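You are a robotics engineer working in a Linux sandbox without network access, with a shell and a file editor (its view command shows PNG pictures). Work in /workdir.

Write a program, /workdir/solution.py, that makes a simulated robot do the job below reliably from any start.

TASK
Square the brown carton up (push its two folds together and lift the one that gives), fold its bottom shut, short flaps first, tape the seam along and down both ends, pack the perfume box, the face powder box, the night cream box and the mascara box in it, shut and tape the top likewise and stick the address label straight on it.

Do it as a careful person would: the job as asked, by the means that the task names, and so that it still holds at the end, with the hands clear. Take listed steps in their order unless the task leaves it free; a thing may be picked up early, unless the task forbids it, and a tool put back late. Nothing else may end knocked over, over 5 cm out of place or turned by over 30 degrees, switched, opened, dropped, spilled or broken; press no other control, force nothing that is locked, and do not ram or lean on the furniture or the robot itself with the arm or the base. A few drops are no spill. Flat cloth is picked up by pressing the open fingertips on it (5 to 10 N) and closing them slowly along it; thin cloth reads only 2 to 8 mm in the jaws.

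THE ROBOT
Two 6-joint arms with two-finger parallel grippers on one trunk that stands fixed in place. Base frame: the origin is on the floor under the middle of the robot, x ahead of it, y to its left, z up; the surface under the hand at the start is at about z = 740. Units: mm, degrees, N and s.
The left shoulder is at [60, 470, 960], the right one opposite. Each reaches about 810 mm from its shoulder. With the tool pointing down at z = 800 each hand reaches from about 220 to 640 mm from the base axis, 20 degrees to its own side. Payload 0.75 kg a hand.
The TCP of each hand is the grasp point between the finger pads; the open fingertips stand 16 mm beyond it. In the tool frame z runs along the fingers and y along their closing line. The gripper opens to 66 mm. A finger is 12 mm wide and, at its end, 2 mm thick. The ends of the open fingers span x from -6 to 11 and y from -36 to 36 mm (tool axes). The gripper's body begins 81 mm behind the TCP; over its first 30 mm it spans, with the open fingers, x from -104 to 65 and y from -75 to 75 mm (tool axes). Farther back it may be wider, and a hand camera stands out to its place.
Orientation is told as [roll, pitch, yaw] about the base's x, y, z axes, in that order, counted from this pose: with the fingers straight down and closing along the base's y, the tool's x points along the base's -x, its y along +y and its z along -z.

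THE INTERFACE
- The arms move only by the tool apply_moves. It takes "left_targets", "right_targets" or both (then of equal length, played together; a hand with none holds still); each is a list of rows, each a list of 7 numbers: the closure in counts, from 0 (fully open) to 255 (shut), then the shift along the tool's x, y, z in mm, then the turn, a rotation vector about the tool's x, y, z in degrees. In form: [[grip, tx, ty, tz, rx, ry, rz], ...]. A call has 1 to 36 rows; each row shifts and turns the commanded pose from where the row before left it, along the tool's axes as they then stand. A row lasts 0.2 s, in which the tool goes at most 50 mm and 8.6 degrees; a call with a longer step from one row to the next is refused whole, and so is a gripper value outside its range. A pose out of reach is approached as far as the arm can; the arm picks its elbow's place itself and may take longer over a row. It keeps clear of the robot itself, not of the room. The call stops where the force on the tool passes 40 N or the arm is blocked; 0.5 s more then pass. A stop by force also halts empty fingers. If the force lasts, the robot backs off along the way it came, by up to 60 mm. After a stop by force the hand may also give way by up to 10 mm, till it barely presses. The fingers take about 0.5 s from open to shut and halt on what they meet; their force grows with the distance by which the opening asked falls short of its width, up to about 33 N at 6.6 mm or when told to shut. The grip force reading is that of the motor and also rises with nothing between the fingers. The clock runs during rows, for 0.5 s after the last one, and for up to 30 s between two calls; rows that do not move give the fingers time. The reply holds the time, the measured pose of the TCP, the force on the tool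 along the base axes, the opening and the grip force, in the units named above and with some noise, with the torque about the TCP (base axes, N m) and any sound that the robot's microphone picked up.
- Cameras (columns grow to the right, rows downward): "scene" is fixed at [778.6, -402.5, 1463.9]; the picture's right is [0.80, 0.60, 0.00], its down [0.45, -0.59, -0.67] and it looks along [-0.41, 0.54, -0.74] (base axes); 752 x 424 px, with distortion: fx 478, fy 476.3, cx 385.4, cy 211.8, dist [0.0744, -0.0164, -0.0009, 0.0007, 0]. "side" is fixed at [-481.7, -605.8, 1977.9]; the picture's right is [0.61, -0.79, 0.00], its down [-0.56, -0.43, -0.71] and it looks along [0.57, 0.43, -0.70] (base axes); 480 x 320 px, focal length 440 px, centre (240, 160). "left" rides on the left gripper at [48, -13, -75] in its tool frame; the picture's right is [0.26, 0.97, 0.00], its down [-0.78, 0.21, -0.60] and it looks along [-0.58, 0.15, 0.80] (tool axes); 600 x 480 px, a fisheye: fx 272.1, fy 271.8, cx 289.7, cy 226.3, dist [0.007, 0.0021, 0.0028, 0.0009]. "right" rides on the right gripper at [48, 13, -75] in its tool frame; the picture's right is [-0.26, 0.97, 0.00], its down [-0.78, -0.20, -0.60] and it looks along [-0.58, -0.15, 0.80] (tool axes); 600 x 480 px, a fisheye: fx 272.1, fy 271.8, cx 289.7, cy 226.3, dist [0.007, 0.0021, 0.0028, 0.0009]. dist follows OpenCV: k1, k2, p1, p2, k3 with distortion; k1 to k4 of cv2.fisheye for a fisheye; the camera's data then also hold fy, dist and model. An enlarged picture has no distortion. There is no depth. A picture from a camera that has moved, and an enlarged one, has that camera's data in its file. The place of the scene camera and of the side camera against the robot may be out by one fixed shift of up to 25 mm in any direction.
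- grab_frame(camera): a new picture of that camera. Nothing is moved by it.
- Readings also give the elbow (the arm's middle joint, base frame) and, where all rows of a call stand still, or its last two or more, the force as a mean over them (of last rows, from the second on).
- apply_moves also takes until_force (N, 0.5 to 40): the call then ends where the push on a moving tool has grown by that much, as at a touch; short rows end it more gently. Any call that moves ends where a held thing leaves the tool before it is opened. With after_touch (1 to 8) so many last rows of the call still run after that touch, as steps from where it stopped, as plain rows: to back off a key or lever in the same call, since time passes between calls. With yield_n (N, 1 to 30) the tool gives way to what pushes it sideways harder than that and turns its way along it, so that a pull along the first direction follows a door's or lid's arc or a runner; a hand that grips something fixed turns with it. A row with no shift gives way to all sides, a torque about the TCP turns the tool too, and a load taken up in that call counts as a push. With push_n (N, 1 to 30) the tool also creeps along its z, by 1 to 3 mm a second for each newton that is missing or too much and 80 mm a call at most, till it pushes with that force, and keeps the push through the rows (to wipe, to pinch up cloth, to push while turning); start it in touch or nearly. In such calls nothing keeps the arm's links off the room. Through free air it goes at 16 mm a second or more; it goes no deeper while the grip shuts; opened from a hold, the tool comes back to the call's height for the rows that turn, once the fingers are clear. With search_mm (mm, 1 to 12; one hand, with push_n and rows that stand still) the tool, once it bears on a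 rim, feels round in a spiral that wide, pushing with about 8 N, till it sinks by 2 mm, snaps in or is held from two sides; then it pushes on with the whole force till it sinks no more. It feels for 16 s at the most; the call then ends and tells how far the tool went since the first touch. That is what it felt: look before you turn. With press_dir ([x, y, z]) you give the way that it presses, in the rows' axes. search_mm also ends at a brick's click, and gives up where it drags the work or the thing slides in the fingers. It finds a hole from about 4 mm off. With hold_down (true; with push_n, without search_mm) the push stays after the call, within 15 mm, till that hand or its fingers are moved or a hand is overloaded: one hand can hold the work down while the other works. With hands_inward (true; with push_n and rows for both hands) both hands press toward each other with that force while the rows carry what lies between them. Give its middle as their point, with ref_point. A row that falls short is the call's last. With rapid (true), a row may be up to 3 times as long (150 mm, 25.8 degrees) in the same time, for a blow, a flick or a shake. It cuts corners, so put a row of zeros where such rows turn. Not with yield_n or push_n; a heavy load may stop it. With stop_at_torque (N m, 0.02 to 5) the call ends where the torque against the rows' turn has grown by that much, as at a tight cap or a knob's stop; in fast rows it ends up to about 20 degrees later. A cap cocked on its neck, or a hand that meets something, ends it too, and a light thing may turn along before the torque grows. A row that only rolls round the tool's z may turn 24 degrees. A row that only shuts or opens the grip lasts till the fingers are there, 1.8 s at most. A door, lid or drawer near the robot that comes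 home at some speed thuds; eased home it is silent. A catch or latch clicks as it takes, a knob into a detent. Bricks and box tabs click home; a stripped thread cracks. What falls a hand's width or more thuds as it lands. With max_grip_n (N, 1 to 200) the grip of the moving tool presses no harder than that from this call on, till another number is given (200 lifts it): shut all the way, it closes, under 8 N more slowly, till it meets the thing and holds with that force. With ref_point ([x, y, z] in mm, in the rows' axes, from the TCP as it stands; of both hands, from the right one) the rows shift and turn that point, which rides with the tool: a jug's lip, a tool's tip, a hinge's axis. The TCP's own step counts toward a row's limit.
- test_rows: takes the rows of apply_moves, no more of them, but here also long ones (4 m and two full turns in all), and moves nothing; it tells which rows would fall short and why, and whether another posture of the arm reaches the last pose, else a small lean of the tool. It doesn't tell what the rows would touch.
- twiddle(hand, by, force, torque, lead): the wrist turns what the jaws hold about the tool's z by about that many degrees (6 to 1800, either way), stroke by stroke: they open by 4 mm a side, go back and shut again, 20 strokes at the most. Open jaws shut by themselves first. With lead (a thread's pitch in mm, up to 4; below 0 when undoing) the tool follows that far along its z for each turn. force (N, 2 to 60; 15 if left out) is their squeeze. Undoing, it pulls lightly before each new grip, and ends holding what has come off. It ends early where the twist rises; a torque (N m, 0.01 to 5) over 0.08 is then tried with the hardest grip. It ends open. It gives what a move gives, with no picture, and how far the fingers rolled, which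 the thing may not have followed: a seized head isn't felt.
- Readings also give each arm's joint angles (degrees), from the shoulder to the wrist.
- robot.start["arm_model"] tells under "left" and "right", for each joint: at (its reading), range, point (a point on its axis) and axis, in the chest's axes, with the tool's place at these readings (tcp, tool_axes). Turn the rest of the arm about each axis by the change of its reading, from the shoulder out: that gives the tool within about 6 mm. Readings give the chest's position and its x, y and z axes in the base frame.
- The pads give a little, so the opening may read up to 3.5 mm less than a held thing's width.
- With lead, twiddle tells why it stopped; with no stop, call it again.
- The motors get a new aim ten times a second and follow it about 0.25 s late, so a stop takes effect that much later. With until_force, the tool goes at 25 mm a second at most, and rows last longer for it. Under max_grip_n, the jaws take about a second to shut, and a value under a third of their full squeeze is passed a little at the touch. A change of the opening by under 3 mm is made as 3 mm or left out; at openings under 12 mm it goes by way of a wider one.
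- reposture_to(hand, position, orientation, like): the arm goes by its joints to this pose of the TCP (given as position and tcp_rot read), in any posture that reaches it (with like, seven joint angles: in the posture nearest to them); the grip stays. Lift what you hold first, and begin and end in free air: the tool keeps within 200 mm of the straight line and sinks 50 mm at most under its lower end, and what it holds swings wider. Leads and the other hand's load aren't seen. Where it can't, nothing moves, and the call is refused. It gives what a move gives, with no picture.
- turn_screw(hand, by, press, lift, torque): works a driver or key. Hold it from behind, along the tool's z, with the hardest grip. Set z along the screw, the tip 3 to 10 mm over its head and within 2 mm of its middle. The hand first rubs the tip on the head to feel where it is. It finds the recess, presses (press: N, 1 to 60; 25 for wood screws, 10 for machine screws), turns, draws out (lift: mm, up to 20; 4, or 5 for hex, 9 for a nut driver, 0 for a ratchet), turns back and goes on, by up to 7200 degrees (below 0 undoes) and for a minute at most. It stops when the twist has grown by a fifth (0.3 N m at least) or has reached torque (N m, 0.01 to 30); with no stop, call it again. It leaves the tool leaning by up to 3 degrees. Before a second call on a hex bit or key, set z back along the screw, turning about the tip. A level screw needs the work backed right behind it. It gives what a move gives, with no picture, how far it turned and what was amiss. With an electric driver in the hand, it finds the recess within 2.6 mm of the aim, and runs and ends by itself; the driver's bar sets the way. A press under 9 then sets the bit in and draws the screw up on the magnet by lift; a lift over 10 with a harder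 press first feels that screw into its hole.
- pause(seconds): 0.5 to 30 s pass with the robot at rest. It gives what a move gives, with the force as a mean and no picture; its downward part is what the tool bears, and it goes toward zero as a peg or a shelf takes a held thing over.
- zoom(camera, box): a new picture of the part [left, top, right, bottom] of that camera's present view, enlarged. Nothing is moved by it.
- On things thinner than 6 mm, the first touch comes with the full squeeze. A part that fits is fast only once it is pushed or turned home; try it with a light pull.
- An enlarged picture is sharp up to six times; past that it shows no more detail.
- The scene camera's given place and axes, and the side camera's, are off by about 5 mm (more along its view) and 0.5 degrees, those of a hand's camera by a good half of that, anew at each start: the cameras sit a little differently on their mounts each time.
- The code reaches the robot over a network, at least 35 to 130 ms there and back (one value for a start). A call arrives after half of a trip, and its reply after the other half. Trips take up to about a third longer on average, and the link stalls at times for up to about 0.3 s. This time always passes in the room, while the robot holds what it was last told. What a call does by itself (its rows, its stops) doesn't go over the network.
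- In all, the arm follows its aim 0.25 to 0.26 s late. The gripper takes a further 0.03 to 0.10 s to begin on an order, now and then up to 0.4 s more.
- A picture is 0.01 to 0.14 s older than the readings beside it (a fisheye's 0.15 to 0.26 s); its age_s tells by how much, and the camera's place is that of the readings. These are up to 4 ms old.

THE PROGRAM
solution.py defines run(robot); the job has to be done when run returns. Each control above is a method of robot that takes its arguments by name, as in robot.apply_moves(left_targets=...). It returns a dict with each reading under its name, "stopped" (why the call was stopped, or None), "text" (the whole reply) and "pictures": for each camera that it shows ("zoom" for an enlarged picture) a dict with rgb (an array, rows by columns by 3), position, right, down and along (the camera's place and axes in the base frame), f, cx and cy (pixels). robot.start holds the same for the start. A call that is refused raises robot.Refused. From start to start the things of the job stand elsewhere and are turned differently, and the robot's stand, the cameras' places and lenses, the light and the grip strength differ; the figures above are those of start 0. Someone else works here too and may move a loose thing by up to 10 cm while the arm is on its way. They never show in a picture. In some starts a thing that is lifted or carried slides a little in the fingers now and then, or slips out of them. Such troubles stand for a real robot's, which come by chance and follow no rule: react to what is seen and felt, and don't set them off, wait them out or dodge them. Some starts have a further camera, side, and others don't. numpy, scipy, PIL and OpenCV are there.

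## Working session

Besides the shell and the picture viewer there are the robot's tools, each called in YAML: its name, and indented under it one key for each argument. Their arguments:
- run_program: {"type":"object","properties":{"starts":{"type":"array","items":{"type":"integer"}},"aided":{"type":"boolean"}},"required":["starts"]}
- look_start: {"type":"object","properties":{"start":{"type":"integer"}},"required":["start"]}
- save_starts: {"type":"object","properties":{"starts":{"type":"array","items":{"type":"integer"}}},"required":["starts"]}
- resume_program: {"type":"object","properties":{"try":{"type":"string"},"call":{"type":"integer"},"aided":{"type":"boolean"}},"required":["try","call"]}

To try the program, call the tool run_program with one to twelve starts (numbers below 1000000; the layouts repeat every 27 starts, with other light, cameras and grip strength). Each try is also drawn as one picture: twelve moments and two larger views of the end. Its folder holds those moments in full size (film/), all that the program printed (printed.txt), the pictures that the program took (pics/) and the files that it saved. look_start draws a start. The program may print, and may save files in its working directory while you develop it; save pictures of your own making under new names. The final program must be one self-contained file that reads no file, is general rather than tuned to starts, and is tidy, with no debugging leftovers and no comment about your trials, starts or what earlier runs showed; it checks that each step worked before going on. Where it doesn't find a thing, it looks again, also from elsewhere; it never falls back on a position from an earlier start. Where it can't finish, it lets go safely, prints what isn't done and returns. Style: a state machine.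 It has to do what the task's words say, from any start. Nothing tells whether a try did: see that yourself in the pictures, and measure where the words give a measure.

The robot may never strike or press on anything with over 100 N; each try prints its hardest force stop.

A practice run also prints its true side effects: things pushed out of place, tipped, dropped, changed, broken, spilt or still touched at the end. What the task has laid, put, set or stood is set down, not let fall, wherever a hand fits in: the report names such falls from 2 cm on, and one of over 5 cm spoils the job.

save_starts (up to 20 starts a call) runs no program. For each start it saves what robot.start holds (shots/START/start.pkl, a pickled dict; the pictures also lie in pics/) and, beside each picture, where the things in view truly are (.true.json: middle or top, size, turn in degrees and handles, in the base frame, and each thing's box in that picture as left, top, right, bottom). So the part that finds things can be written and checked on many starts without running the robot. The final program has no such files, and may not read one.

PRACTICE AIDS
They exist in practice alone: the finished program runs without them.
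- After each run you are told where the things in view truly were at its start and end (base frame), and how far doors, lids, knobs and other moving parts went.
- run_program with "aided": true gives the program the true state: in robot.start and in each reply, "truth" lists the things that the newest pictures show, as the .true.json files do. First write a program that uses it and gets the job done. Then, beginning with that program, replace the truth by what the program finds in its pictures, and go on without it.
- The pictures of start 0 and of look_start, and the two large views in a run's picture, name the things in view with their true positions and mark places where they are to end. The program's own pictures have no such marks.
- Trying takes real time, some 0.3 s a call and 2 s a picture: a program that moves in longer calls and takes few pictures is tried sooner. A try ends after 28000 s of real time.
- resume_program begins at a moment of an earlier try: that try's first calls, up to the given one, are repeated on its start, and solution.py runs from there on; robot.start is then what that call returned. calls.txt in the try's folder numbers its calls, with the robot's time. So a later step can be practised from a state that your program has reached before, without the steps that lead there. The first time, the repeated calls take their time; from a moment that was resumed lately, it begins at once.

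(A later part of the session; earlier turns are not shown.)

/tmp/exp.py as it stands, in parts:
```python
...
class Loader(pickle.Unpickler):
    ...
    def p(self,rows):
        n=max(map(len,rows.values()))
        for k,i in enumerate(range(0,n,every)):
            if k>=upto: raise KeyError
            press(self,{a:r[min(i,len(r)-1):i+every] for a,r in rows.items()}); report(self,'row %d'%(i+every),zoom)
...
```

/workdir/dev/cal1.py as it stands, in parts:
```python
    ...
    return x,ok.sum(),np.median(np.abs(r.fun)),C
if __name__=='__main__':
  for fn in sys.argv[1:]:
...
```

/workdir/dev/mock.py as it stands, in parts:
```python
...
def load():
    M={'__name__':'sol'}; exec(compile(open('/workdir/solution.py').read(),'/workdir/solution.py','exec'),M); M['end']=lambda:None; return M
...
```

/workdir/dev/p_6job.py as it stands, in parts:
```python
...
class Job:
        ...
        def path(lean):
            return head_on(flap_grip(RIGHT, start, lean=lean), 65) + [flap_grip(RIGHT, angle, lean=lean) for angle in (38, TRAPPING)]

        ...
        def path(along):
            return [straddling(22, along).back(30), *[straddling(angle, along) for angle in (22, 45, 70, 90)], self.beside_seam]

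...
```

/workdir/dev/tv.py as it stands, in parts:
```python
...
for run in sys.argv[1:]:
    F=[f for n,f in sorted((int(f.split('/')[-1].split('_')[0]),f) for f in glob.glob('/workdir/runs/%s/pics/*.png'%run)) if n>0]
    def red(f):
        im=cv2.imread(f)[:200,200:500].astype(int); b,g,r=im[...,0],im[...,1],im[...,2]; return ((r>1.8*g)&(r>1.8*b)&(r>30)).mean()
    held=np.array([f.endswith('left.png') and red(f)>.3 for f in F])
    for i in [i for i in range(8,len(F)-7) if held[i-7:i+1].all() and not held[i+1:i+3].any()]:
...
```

View /workdir/v/b.png

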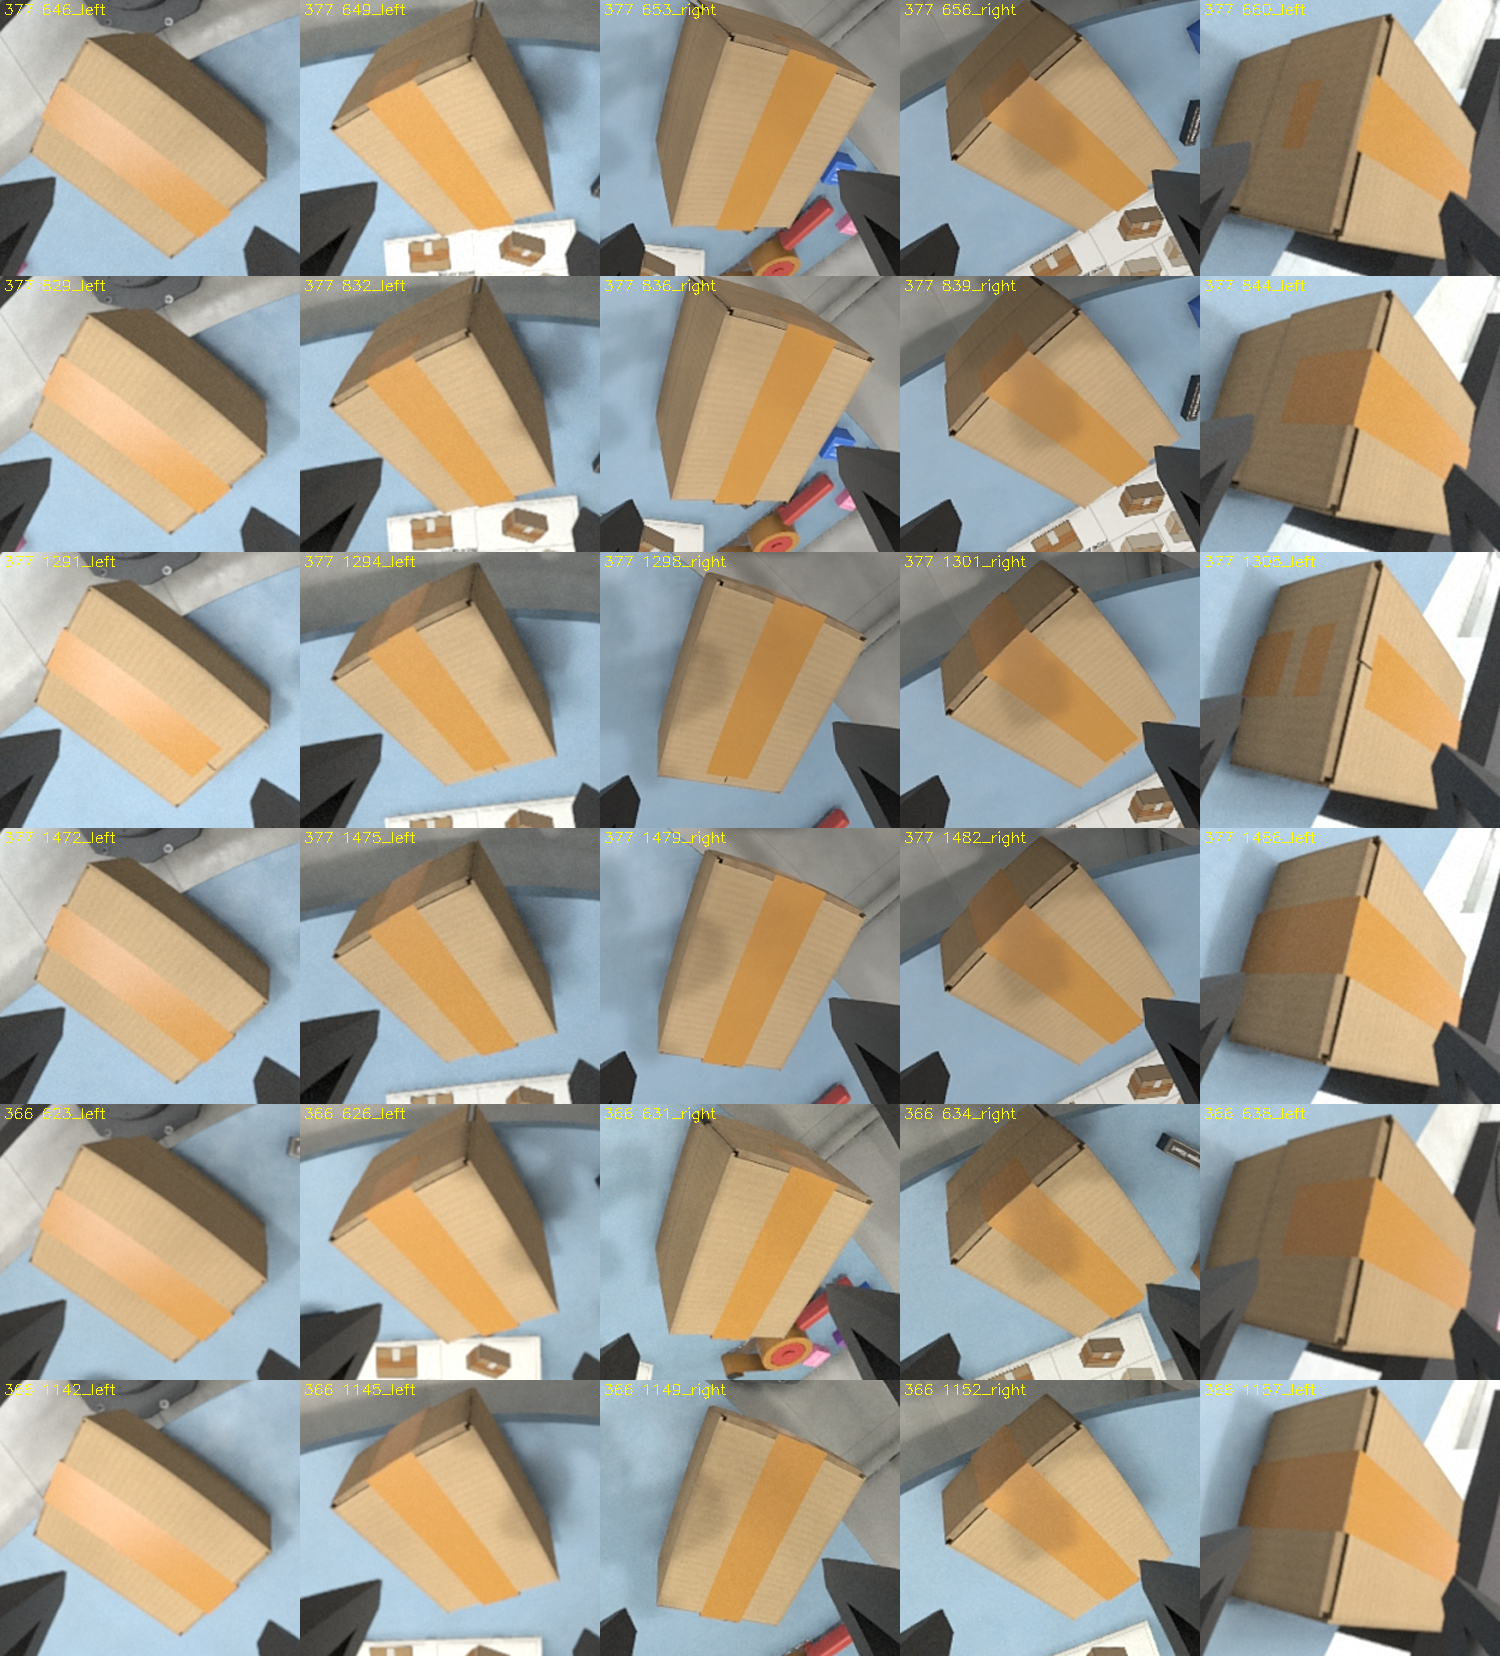

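View /workdir/v/c.png

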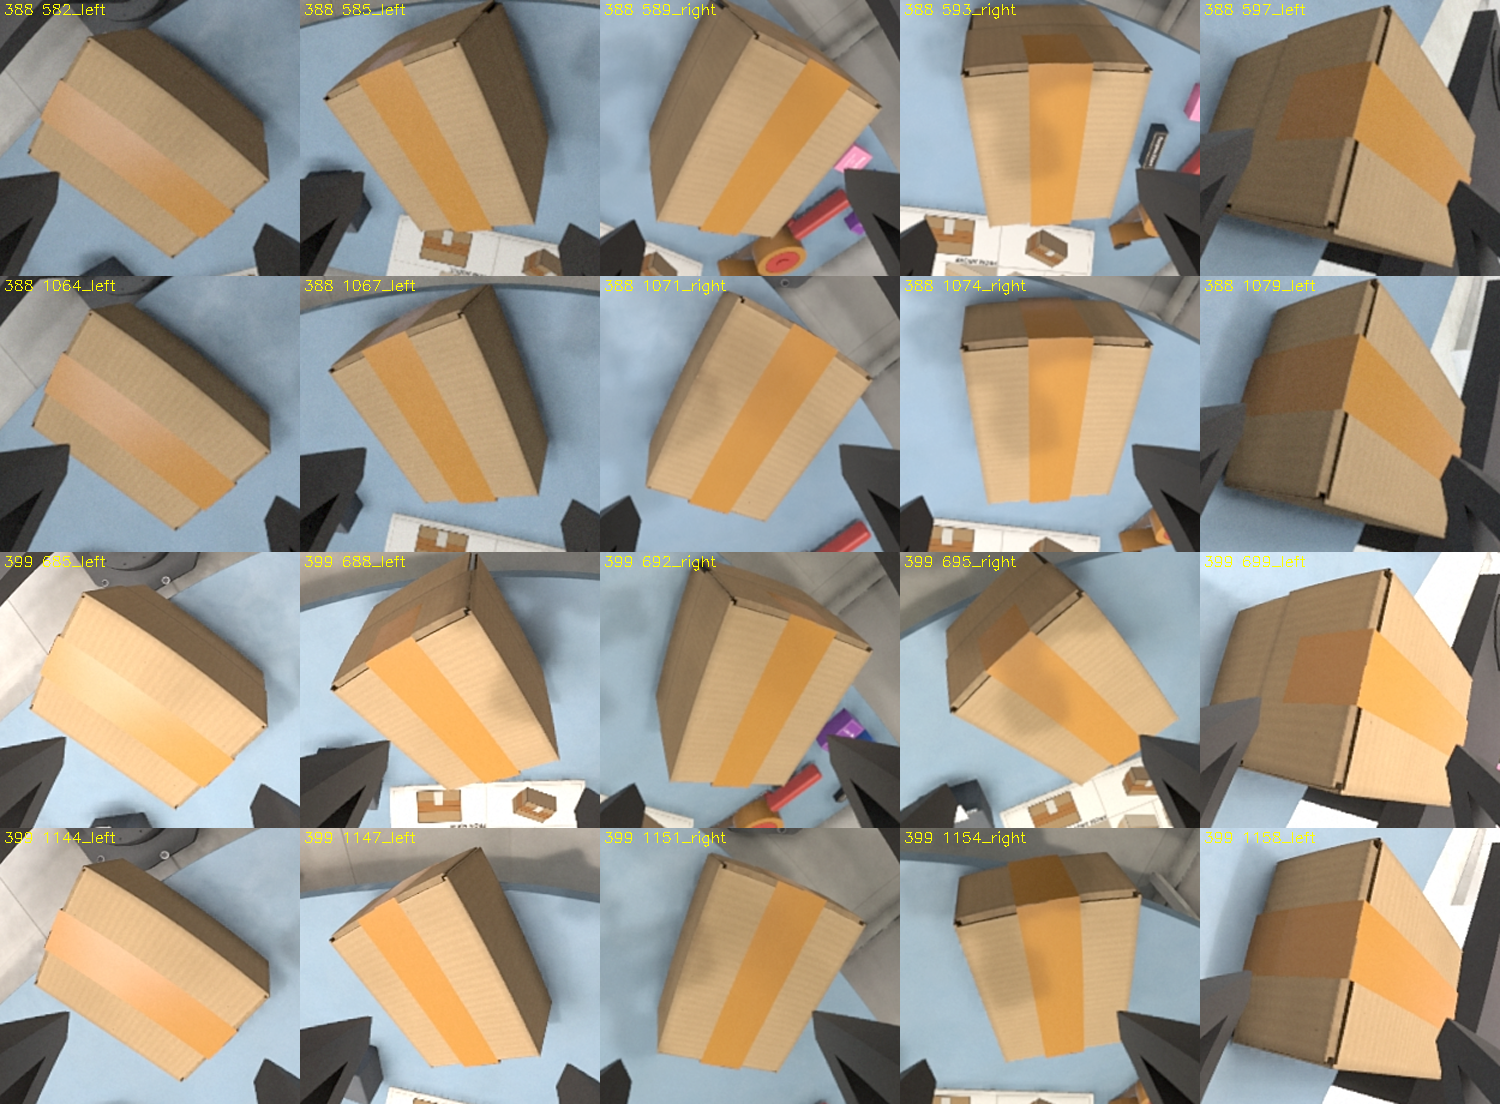

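View /workdir/v/a.png

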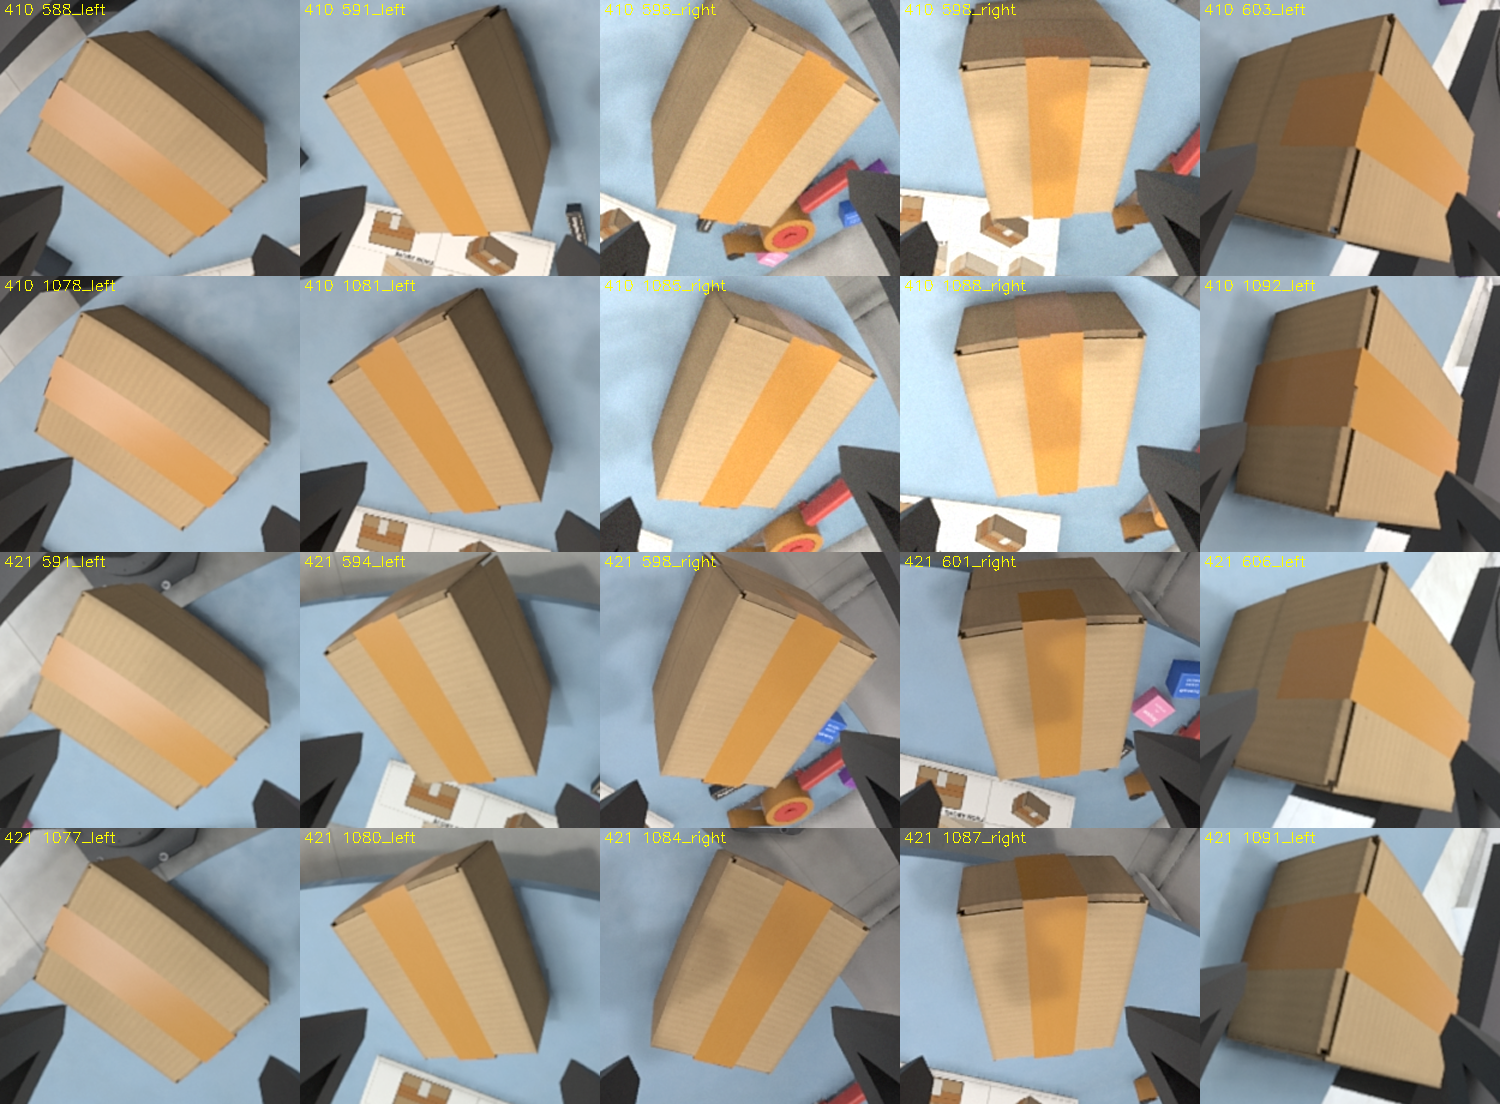

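run_program:
  starts: [432,443,454,465,476,487]

```text
start 432: the program ran to its end; ended at 2041 s after 1162 calls; force stops 0; side effects: none; picture: runs/162_start432/film.png
truly, at the start (base frame, mm): brown carton middle [388.0, 127.0, 742.0], turned -95.0 degrees; perfume box middle [365.0, 334.0, 757.0], turned -5.0 degrees; brown carton inside top [348.0, 131.0, 813.0], turned -95.0 degrees; face powder box middle [420.0, -209.0, 752.0], turned 90.0 degrees; night cream box middle [508.0, 308.0, 758.0], turned 117.0 degrees; mascara box middle [332.0, -163.0, 751.0], turned 119.0 degrees; address label middle [498.0, -158.0, 815.0], turned -84.0 degrees; red tape gun middle [455.0, 498.0, 769.0], turned -5.0 degrees; brown carton right bottom flap middle [295.0, -35.0, 744.0], turned to -0.0 degrees (shut 90.0, open 0.0); brown carton back bottom flap middle [294.0, -4.0, 751.0], turned to 0.0 degrees (shut 90.0, open 0.0); brown carton left top flap middle [468.0, 150.0, 748.0], turned to 0.0 degrees (shut 90.0, open 0.0); brown carton left wall middle [391.0, 157.0, 748.0], turned to 2.0 degrees (shut 90.0, open 0.0); brown carton right wall middle [372.0, -42.0, 744.0], turned to 2.0 degrees (shut 90.0, open 0.0); brown carton back wall middle [375.0, -12.0, 751.0], turned to 178.0 degrees (shut 90.0, open 0.0); brown carton front top flap middle [469.0, 120.0, 742.0], turned to 0.0 degrees (shut 90.0, open 0.0); brown carton left bottom flap middle [313.0, 165.0, 748.0], turned to 0.0 degrees (shut 90.0, open 0.0)
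truly, at the end (base frame, mm): brown carton middle [368.0, 169.0, 787.0], turned 22.0 degrees; perfume box middle [364.0, 91.0, 764.0], turned 111.0 degrees; brown carton inside top [395.0, 102.0, 748.0], turned 22.0 degrees; face powder box middle [439.0, 117.0, 759.0], turned 112.0 degrees; night cream box middle [439.0, 119.0, 789.0], turned -158.0 degrees; mascara box middle [366.0, 91.0, 792.0], turned -67.0 degrees; address label middle [406.0, 69.0, 835.0], turned -68.0 degrees; red tape gun middle [455.0, 491.0, 769.0], turned -4.0 degrees; purple sponge pack middle [355.0, -360.0, 785.0], turned -90.0 degrees; hook rack sign middle [395.0, -575.0, 766.0], turned -90.0 degrees; pink sponge pack middle [455.0, -360.0, 785.0], turned -90.0 degrees; notched bar middle [330.0, -575.0, 749.0], turned -90.0 degrees; orange sponge pack middle [555.0, -360.0, 785.0], turned -90.0 degrees; hook rack base middle [515.0, -575.0, 751.0], turned -90.0 degrees
truly, parts that move: brown carton right bottom flap turns from 90 (shut) to 0 (open) degrees: -0 at the start, -0.4 to 102.4 on the way, 89.7 at the end; brown carton back bottom flap turns from 90 (shut) to 0 (open) degrees: 0 at the start, -1.5 to 90.3 on the way, 90 at the end; brown carton left top flap turns from 90 (shut) to 0 (open) degrees: 0 at the start, -1 to 98.1 on the way, 89.9 at the end; brown carton left wall turns from 90 (shut) to 0 (open) degrees: 2 at the start, 2 to 135 on the way, 89.7 at the end; brown carton right wall turns from 90 (shut) to 0 (open) degrees: 2 at the start, 2 to 135 on the way, 89.7 at the end; brown carton back wall turns from 90 (shut) to 0 (open) degrees: 178 at the start, 45 to 178 on the way, 90.3 at the end; brown carton front top flap turns from 90 (shut) to 0 (open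) degrees: 0 at the start, -84.9 to 90.3 on the way, 90.1 at the end; brown carton left bottom flap turns from 90 (shut) to 0 (open) degrees: 0 at the start, 0 to 94.7 on the way, 89.7 at the end
clear: the mascara box is not where it was
The carton is packed, taped and labelled.

start 443: the program ran to its end; ended at 1920 s after 1108 calls; force stops 0; side effects: none; picture: runs/162_start443/film.png
truly, at the start (base frame, mm): brown carton middle [377.0, 81.0, 742.0], turned -69.0 degrees; perfume box middle [342.0, 295.0, 757.0], turned 98.0 degrees; brown carton inside top [341.0, 67.0, 813.0], turned -69.0 degrees; face powder box middle [348.0, -249.0, 752.0], turned -32.0 degrees; night cream box middle [442.0, 302.0, 758.0], turned -68.0 degrees; mascara box middle [474.0, -225.0, 751.0], turned -97.0 degrees; address label middle [552.0, -228.0, 815.0], turned -81.0 degrees; brown carton left wall middle [367.0, 109.0, 748.0], turned to 2.0 degrees (shut 90.0, open 0.0); brown carton left top flap middle [439.0, 137.0, 748.0], turned to 0.0 degrees (shut 90.0, open 0.0); brown carton front top flap middle [453.0, 110.0, 742.0], turned to 0.0 degrees (shut 90.0, open 0.0); brown carton left bottom flap middle [294.0, 81.0, 748.0], turned to 0.0 degrees (shut 90.0, open 0.0); brown carton front bottom flap middle [302.0, 52.0, 742.0], turned to 0.0 degrees (shut 90.0, open 0.0); brown carton back bottom flap middle [352.0, -79.0, 751.0], turned to 0.0 degrees (shut 90.0, open 0.0); brown carton right bottom flap middle [367.0, -105.0, 744.0], turned to -0.0 degrees (shut 90.0, open 0.0); brown carton back wall middle [428.0, -49.0, 751.0], turned to 178.0 degrees (shut 90.0, open 0.0); brown carton back top flap middle [504.0, -20.0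, 751.0], turned to 0.0 degrees (shut 90.0, open 0.0)
truly, at the end (base frame, mm): brown carton middle [341.0, 107.0, 787.0], turned 22.0 degrees; perfume box middle [336.0, 29.0, 764.0], turned -68.0 degrees; brown carton inside top [368.0, 41.0, 748.0], turned 22.0 degrees; face powder box middle [410.0, 56.0, 759.0], turned 22.0 degrees; night cream box middle [410.0, 56.0, 789.0], turned -68.0 degrees; mascara box middle [338.0, 27.0, 792.0], turned 112.0 degrees; address label middle [379.0, 6.0, 835.0], turned -68.0 degrees; purple sponge pack middle [355.0, -360.0, 785.0], turned -90.0 degrees; hook rack sign middle [395.0, -575.0, 766.0], turned -90.0 degrees; pink sponge pack middle [455.0, -360.0, 785.0], turned -90.0 degrees; notched bar middle [330.0, -575.0, 749.0], turned -90.0 degrees; red tape gun middle [519.0, 454.0, 769.0], turned -3.0 degrees; orange sponge pack middle [555.0, -360.0, 785.0], turned -90.0 degrees; hook rack base middle [515.0, -575.0, 751.0], turned -90.0 degrees
truly, parts that move: brown carton left wall turns from 90 (shut) to 0 (open) degrees: 2 at the start, 2 to 135 on the way, 89.6 at the end; brown carton left top flap turns from 90 (shut) to 0 (open) degrees: 0 at the start, 0 to 97.1 on the way, 89.9 at the end; brown carton front top flap turns from 90 (shut) to 0 (open) degrees: 0 at the start, -83.2 to 90.3 on the way, 90.1 at the end; brown carton left bottom flap turns from 90 (shut) to 0 (open) degrees: 0 at the start, 0 to 92.7 on the way, 89.7 at the end; brown carton front bottom flap turns from 90 (shut) to 0 (open) degrees: 0 at the start, -1.5 to 90.3 on the way, 90 at the end; brown carton back bottom flap turns from 90 (shut) to 0 (open) degrees: 0 at the start, -1.5 to 90.3 on the way, 90 at the end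; brown carton right bottom flap turns from 90 (shut) to 0 (open) degrees: -0 at the start, -0.4 to 97.1 on the way, 89.7 at the end; brown carton back wall turns from 90 (shut) to 0 (open) degrees: 178 at the start, 45 to 178 on the way, 90.4 at the end
aim_gun: the tape gun has slid in the fingers
The carton is packed, taped and labelled.

start 454: the program ran to its end; ended at 2049 s after 1169 calls; force stops 0; side effects: none; picture: runs/162_start454/film.png
truly, at the start (base frame, mm): perfume box middle [343.0, 409.0, 757.0], turned -82.0 degrees; brown carton inside top [465.0, 205.0, 813.0], turned -90.0 degrees; face powder box middle [443.0, -122.0, 752.0], turned -146.0 degrees; night cream box middle [466.0, 399.0, 758.0], turned -39.0 degrees; mascara box middle [336.0, -88.0, 751.0], turned 108.0 degrees; address label middle [542.0, -140.0, 815.0], turned -110.0 degrees; brown carton back bottom flap middle [422.0, 66.0, 751.0], turned to 0.0 degrees (shut 90.0, open 0.0); brown carton right bottom flap middle [426.0, 35.0, 744.0], turned to -0.0 degrees (shut 90.0, open 0.0); brown carton left bottom flap middle [427.0, 236.0, 748.0], turned to 0.0 degrees (shut 90.0, open 0.0); brown carton front bottom flap middle [423.0, 205.0, 742.0], turned to 0.0 degrees (shut 90.0, open 0.0); brown carton left wall middle [505.0, 235.0, 748.0], turned to 2.0 degrees (shut 90.0, open 0.0); brown carton right wall middle [503.0, 35.0, 744.0], turned to 2.0 degrees (shut 90.0, open 0.0); brown carton back wall middle [504.0, 65.0, 751.0], turned to 178.0 degrees (shut 90.0, open 0.0); red tape gun middle [445.0, 544.0, 769.0], turned 5.0 degrees; brown carton left top flap middle [582.0, 235.0, 748.0], turned to 0.0 degrees (shut 90.0, open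 0.0); purple sponge pack middle [355.0, -310.0, 785.0], turned -90.0 degrees
truly, at the end (base frame, mm): brown carton middle [359.0, 171.0, 787.0], turned 22.0 degrees; perfume box middle [357.0, 92.0, 764.0], turned -68.0 degrees; brown carton inside top [386.0, 105.0, 748.0], turned 22.0 degrees; face powder box middle [429.0, 119.0, 759.0], turned 22.0 degrees; night cream box middle [429.0, 119.0, 789.0], turned 22.0 degrees; mascara box middle [355.0, 93.0, 792.0], turned -67.0 degrees; address label middle [399.0, 71.0, 835.0], turned -68.0 degrees; hook rack sign middle [395.0, -525.0, 766.0], turned -90.0 degrees; red tape gun middle [444.0, 543.0, 769.0], turned 7.0 degrees; notched bar middle [330.0, -525.0, 749.0], turned -90.0 degrees; purple sponge pack middle [355.0, -310.0, 785.0], turned -90.0 degrees; pink sponge pack middle [455.0, -310.0, 785.0], turned -90.0 degrees; hook rack base middle [515.0, -525.0, 751.0], turned -90.0 degrees; orange sponge pack middle [555.0, -310.0, 785.0], turned -90.0 degrees; saddle hook middle [406.0, -725.0, 771.0], turned -90.0 degrees; brown carton front top flap middle [372.0, 138.0, 833.0], turned to 90.1 degrees (shut 90.0, open 0.0)
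truly, parts that move: brown carton back bottom flap turns from 90 (shut) to 0 (open) degrees: 0 at the start, -1.5 to 90.3 on the way, 90 at the end; brown carton right bottom flap turns from 90 (shut) to 0 (open) degrees: -0 at the start, -0.1 to 99.9 on the way, 89.7 at the end; brown carton left bottom flap turns from 90 (shut) to 0 (open) degrees: 0 at the start, 0 to 92.1 on the way, 89.7 at the end; brown carton front bottom flap turns from 90 (shut) to 0 (open) degrees: 0 at the start, -1.5 to 90.3 on the way, 90 at the end; brown carton left wall turns from 90 (shut) to 0 (open) degrees: 2 at the start, 2 to 135 on the way, 89.3 at the end; brown carton right wall turns from 90 (shut) to 0 (open) degrees: 2 at the start, 2 to 135 on the way, 89.3 at the end; brown carton back wall turns from 90 (shut) to 0 (open) degrees: 178 at the start, 45 to 178 on the way, 90.7 at the end; brown carton left top flap turns from 90 (shut) to 0 (open) degrees: 0 at the start, 0 to 100.7 on the way, 89.9 at the end
The carton is packed, taped and labelled.

start 465: the program ran to its end; ended at 2135 s after 1167 calls; force stops 0; side effects: none; picture: runs/162_start465/film.png
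truly, at the start (base frame, mm): brown carton middle [414.0, 111.0, 742.0], turned -11.0 degrees; perfume box middle [448.0, 323.0, 757.0], turned 32.0 degrees; brown carton inside top [406.0, 72.0, 813.0], turned -11.0 degrees; face powder box middle [319.0, -188.0, 752.0], turned -19.0 degrees; night cream box middle [650.0, 291.0, 758.0], turned -28.0 degrees; mascara box middle [366.0, -92.0, 751.0], turned 139.0 degrees; address label middle [512.0, -186.0, 815.0], turned -61.0 degrees; brown carton left top flap middle [400.0, 193.0, 748.0], turned to 0.0 degrees (shut 90.0, open 0.0); brown carton front top flap middle [430.0, 191.0, 742.0], turned to 0.0 degrees (shut 90.0, open 0.0); brown carton left bottom flap middle [369.0, 41.0, 748.0], turned to 0.0 degrees (shut 90.0, open 0.0); red tape gun middle [507.0, 484.0, 769.0], turned 6.0 degrees; brown carton front bottom flap middle [398.0, 31.0, 742.0], turned to 0.0 degrees (shut 90.0, open 0.0); brown carton back top flap middle [567.0, 163.0, 751.0], turned to 0.0 degrees (shut 90.0, open 0.0); brown carton left wall middle [385.0, 117.0, 748.0], turned to 2.0 degrees (shut 90.0, open 0.0); label feeder middle [567.0, -156.0, 777.0], turned -61.0 degrees; purple sponge pack middle [355.0, -360.0, 785.0], turned -90.0 degrees
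truly, at the end (base frame, mm): brown carton middle [379.0, 174.0, 787.0], turned 26.0 degrees; perfume box middle [383.0, 96.0, 764.0], turned 115.0 degrees; brown carton inside top [410.0, 110.0, 748.0], turned 26.0 degrees; face powder box middle [454.0, 129.0, 759.0], turned 116.0 degrees; night cream box middle [454.0, 129.0, 789.0], turned 26.0 degrees; mascara box middle [380.0, 95.0, 792.0], turned -64.0 degrees; address label middle [426.0, 76.0, 835.0], turned -65.0 degrees; purple sponge pack middle [355.0, -360.0, 785.0], turned -90.0 degrees; hook rack sign middle [395.0, -575.0, 766.0], turned -90.0 degrees; pink sponge pack middle [455.0, -360.0, 785.0], turned -90.0 degrees; red tape gun middle [504.0, 484.0, 769.0], turned 9.0 degrees; notched bar middle [330.0, -575.0, 749.0], turned -90.0 degrees; orange sponge pack middle [555.0, -360.0, 785.0], turned -90.0 degrees; hook rack base middle [515.0, -575.0, 751.0], turned -90.0 degrees; brown carton front top flap middle [395.0, 142.0, 833.0], turned to 90.1 degrees (shut 90.0, open 0.0)
truly, parts that move: brown carton left top flap turns from 90 (shut) to 0 (open) degrees: 0 at the start, -0.1 to 99.6 on the way, 89.9 at the end; brown carton front top flap turns from 90 (shut) to 0 (open) degrees: 0 at the start, -84.7 to 90.3 on the way, 90.1 at the end; brown carton left bottom flap turns from 90 (shut) to 0 (open) degrees: 0 at the start, -0.1 to 91.4 on the way, 89.7 at the end; brown carton front bottom flap turns from 90 (shut) to 0 (open) degrees: 0 at the start, -1.5 to 90.3 on the way, 90 at the end; brown carton back top flap turns from 90 (shut) to 0 (open) degrees: 0 at the start, -80.4 to 90.3 on the way, 90.2 at the end; brown carton left wall turns from 90 (shut) to 0 (open) degrees: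 2 at the start, 2 to 135 on the way, 89.7 at the end; brown carton back bottom flap turns from 90 (shut) to 0 (open) degrees: 0 at the start, -1.9 to 90.3 on the way, 90 at the end; brown carton right bottom flap turns from 90 (shut) to 0 (open) degrees: -0 at the start, -0.2 to 98.9 on the way, 89.7 at the end
The carton is packed, taped and labelled.

start 476: the program ran to its end; ended at 2025 s after 1142 calls; force stops 0; side effects: none; picture: runs/162_start476/film.png
truly, at the start (base frame, mm): perfume box middle [395.0, 298.0, 757.0], turned -108.0 degrees; brown carton inside top [455.0, 105.0, 813.0], turned -90.0 degrees; face powder box middle [429.0, -288.0, 752.0], turned 154.0 degrees; night cream box middle [574.0, 285.0, 758.0], turned -59.0 degrees; mascara box middle [474.0, -185.0, 751.0], turned 47.0 degrees; address label middle [613.0, -240.0, 815.0], turned -90.0 degrees; brown carton back bottom flap middle [414.0, -35.0, 751.0], turned to 0.0 degrees (shut 90.0, open 0.0); brown carton right bottom flap middle [418.0, -65.0, 744.0], turned to -0.0 degrees (shut 90.0, open 0.0); brown carton back wall middle [495.0, -35.0, 751.0], turned to 178.0 degrees (shut 90.0, open 0.0); brown carton right wall middle [495.0, -65.0, 744.0], turned to 2.0 degrees (shut 90.0, open 0.0); brown carton front bottom flap middle [414.0, 105.0, 742.0], turned to 0.0 degrees (shut 90.0, open 0.0); brown carton right top flap middle [572.0, -65.0, 744.0], turned to -0.0 degrees (shut 90.0, open 0.0); brown carton left bottom flap middle [418.0, 135.0, 748.0], turned to 0.0 degrees (shut 90.0, open 0.0); brown carton back top flap middle [576.0, -35.0, 751.0], turned to 0.0 degrees (shut 90.0, open 0.0); brown carton left wall middle [495.0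, 135.0, 748.0], turned to 2.0 degrees (shut 90.0, open 0.0); brown carton front top flap middle [576.0, 105.0, 742.0], turned to 0.0 degrees (shut 90.0, open 0.0)
truly, at the end (base frame, mm): brown carton middle [368.0, 177.0, 787.0], turned 22.0 degrees; brown carton inside top [395.0, 111.0, 748.0], turned 22.0 degrees; face powder box middle [435.0, 126.0, 759.0], turned 23.0 degrees; night cream box middle [439.0, 128.0, 789.0], turned 22.0 degrees; mascara box middle [363.0, 96.0, 792.0], turned 112.0 degrees; address label middle [409.0, 77.0, 835.0], turned -67.0 degrees; purple sponge pack middle [405.0, -410.0, 785.0], turned -90.0 degrees; pink sponge pack middle [505.0, -410.0, 785.0], turned -90.0 degrees; hook rack sign middle [445.0, -625.0, 766.0], turned -90.0 degrees; red tape gun middle [528.0, 406.0, 769.0], turned 2.0 degrees; notched bar middle [380.0, -625.0, 749.0], turned -90.0 degrees; orange sponge pack middle [605.0, -410.0, 785.0], turned -90.0 degrees; brown carton front top flap middle [382.0, 144.0, 833.0], turned to 90.1 degrees (shut 90.0, open 0.0)
truly, parts that move: brown carton back bottom flap turns from 90 (shut) to 0 (open) degrees: 0 at the start, -2.1 to 90.3 on the way, 90 at the end; brown carton right bottom flap turns from 90 (shut) to 0 (open) degrees: -0 at the start, -0.1 to 103.2 on the way, 89.7 at the end; brown carton back wall turns from 90 (shut) to 0 (open) degrees: 178 at the start, 45 to 178 on the way, 91.2 at the end; brown carton right wall turns from 90 (shut) to 0 (open) degrees: 2 at the start, 2 to 135 on the way, 88.8 at the end; brown carton front bottom flap turns from 90 (shut) to 0 (open) degrees: 0 at the start, -1.5 to 90.3 on the way, 90 at the end; brown carton right top flap turns from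 90 (shut) to 0 (open) degrees: -0 at the start, -0.2 to 94.9 on the way, 89.9 at the end; brown carton left bottom flap turns from 90 (shut) to 0 (open) degrees: 0 at the start, 0 to 92.9 on the way, 89.7 at the end; brown carton back top flap turns from 90 (shut) to 0 (open) degrees: 0 at the start, -84.6 to 90.3 on the way, 90.2 at the end
The carton is packed, taped and labelled.

start 487: the program ran to its end; ended at 2020 s after 1130 calls; force stops 0; side effects: none; picture: runs/162_start487/film.png
truly, at the start (base frame, mm): brown carton middle [395.0, 105.0, 742.0], turned -90.0 degrees; perfume box middle [323.0, 280.0, 757.0], turned 13.0 degrees; brown carton inside top [355.0, 105.0, 813.0], turned -90.0 degrees; face powder box middle [459.0, -317.0, 752.0], turned -10.0 degrees; night cream box middle [473.0, 291.0, 758.0], turned 164.0 degrees; mascara box middle [359.0, -225.0, 751.0], turned 175.0 degrees; address label middle [513.0, -240.0, 815.0], turned -90.0 degrees; red tape gun middle [424.0, 410.0, 769.0], turned 0.0 degrees; brown carton left wall middle [395.0, 135.0, 748.0], turned to 2.0 degrees (shut 90.0, open 0.0); brown carton left top flap middle [472.0, 135.0, 748.0], turned to 0.0 degrees (shut 90.0, open 0.0); brown carton left bottom flap middle [318.0, 135.0, 748.0], turned to 0.0 degrees (shut 90.0, open 0.0); brown carton front top flap middle [476.0, 105.0, 742.0], turned to 0.0 degrees (shut 90.0, open 0.0); brown carton front bottom flap middle [314.0, 105.0, 742.0], turned to 0.0 degrees (shut 90.0, open 0.0); brown carton back bottom flap middle [314.0, -35.0, 751.0], turned to 0.0 degrees (shut 90.0, open 0.0); brown carton right bottom flap middle [318.0, -65.0, 744.0], turned to -0.0 degrees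 (shut 90.0, open 0.0); brown carton back wall middle [395.0, -35.0, 751.0], turned to 178.0 degrees (shut 90.0, open 0.0)
truly, at the end (base frame, mm): brown carton middle [344.0, 172.0, 787.0], turned 23.0 degrees; perfume box middle [343.0, 93.0, 764.0], turned 112.0 degrees; brown carton inside top [372.0, 106.0, 748.0], turned 23.0 degrees; face powder box middle [413.0, 120.0, 759.0], turned -68.0 degrees; night cream box middle [414.0, 124.0, 789.0], turned 112.0 degrees; address label middle [387.0, 72.0, 835.0], turned -68.0 degrees; pink sponge pack middle [405.0, -410.0, 785.0], turned -90.0 degrees; purple sponge pack middle [305.0, -410.0, 785.0], turned -90.0 degrees; red tape gun middle [425.0, 412.0, 769.0], turned 3.0 degrees; orange sponge pack middle [505.0, -410.0, 785.0], turned -90.0 degrees; hook rack sign middle [345.0, -625.0, 766.0], turned -90.0 degrees; hook rack base middle [465.0, -625.0, 751.0], turned -90.0 degrees; notched bar middle [280.0, -625.0, 749.0], turned -90.0 degrees; brown carton front top flap middle [358.0, 139.0, 833.0], turned to 90.1 degrees (shut 90.0, open 0.0)
truly, parts that move: brown carton left wall turns from 90 (shut) to 0 (open) degrees: 2 at the start, 2 to 135 on the way, 89.1 at the end; brown carton left top flap turns from 90 (shut) to 0 (open) degrees: 0 at the start, 0 to 92.6 on the way, 89.8 at the end; brown carton left bottom flap turns from 90 (shut) to 0 (open) degrees: 0 at the start, 0 to 94.9 on the way, 89.7 at the end; brown carton front top flap turns from 90 (shut) to 0 (open) degrees: 0 at the start, -84.9 to 90.3 on the way, 90.1 at the end; brown carton front bottom flap turns from 90 (shut) to 0 (open) degrees: 0 at the start, -1.5 to 90.3 on the way, 90 at the end; brown carton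 back bottom flap turns from 90 (shut) to 0 (open) degrees: 0 at the start, -1.6 to 90.3 on the way, 90 at the end; brown carton right bottom flap turns from 90 (shut) to 0 (open) degrees: -0 at the start, -0.8 to 94.7 on the way, 89.7 at the end; brown carton back wall turns from 90 (shut) to 0 (open) degrees: 178 at the start, 45 to 178 on the way, 90.9 at the end
clear: the night cream box is not where it was
The carton is packed, taped and labelled.
```

```bash
cd /workdir; cat > dev/tv2.py <<'E'
"""tv2.py runs...: one row a run: both ends of the bottom, both ends of the top, the label"""
import sys,glob,cv2,json,numpy as np
def files(run): return [f for n,f in sorted((int(f.split('/')[-1].split('_')[0]),f) for f in glob.glob('/workdir/runs/%s/pics/*.png'%run)) if n>0]
def red(f):
    im=cv2.imread(f)[:200,200:500].astype(int); b,g,r=im[...,0],im[...,1],im[...,2]; return ((r>1.8*g)&(r>1.8*b)&(r>30)).mean()
def crop(f,k=1.0):
    im=cv2.imread(f); h=cv2.cvtColor(im,cv2.COLOR_BGR2HSV); m=np.uint8((h[...,0]>8)&(h[...,0]<24)&(h[...,1]>75)&(h[...,2]>45)); m=cv2.morphologyEx(m,cv2.MORPH_OPEN,np.ones((7,7)))
    n,l,st,c=cv2.connectedComponentsWithStats(m); u,v=c[1+st[1:,4].argmax()] if n>1 else (300,240); a,b=int(125*k),int(115*k)
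    u=int(np.clip(u,a,600-a)); v=int(np.clip(v,b,480-b)); x=cv2.resize(im[v-b:v+b,u-a:u+a],(300,276),interpolation=cv2.INTER_CUBIC); x=np.uint8(255*(x/255)**.8)
    cv2.putText(x,f.split('start')[1].split('/')[0]+' '+f.split('/')[-1][:-4],(3,14),0,.5,(0,255,255),1); return x
if __name__=='__main__':
    rows=[]
    for run in sys.argv[1:]:
        F=files(run); held=np.array([f.endswith('left.png') and red(f)>.3 for f in F])
        I=[i for i in range(8,len(F)-7) if held[i-7:i+1].all() and not held[i+1:i+3].any()]; print(run,len(I))
        rows.append(np.hstack([crop(F[i+k]) for i in (I[0],I[-1]) for k in (5,6)]+[crop(F[-1],1.4)]))
    cv2.imwrite('/workdir/v/a.png',np.vstack(rows))
E
python3 dev/tv2.py 162_start{432,443,454,465,476,487}
python3 - <<'E'
import sys; sys.path.insert(0,'/workdir/dev')
from tv2 import *
rows=[]
for run,c in (('162_start476',(395,111)),('162_start487',(372,106))):
    F=files(run); held=np.array([f.endswith('left.png') and red(f)>.3 for f in F]); I=[i for i in range(8,len(F)-7) if held[i-7:i+1].all() and not held[i+1:i+3].any()]
    P=[f for f in F[I[0]+7:I[1]] if f.endswith('left.png') and red(f)<.3 and (lambda p:np.hypot(p[0]-c[0],p[1]-c[1])<110 and 985<p[2]<1075)(json.load(open(f[:-3]+'json'))['position'])]
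    print(run,[p.split('/')[-1] for p in P]); P=(P+P[-1:]*6)[:6]; rows.append(np.hstack([crop(f,1.5) for f in P]))
rows.append(np.hstack([crop(files('161_start%d'%n)[-1],1.4) for n in (366,377,388,399,410,421)]))
cv2.imwrite('/workdir/v/b.png',np.vstack(rows))
E
```

```text
162_start432 2
162_start443 2
162_start454 2
162_start465 2
162_start476 2
162_start487 2
162_start476 ['756_left.png', '780_left.png', '803_left.png', '827_left.png']
162_start487 ['724_left.png', '749_left.png', '770_left.png', '795_left.png']
```

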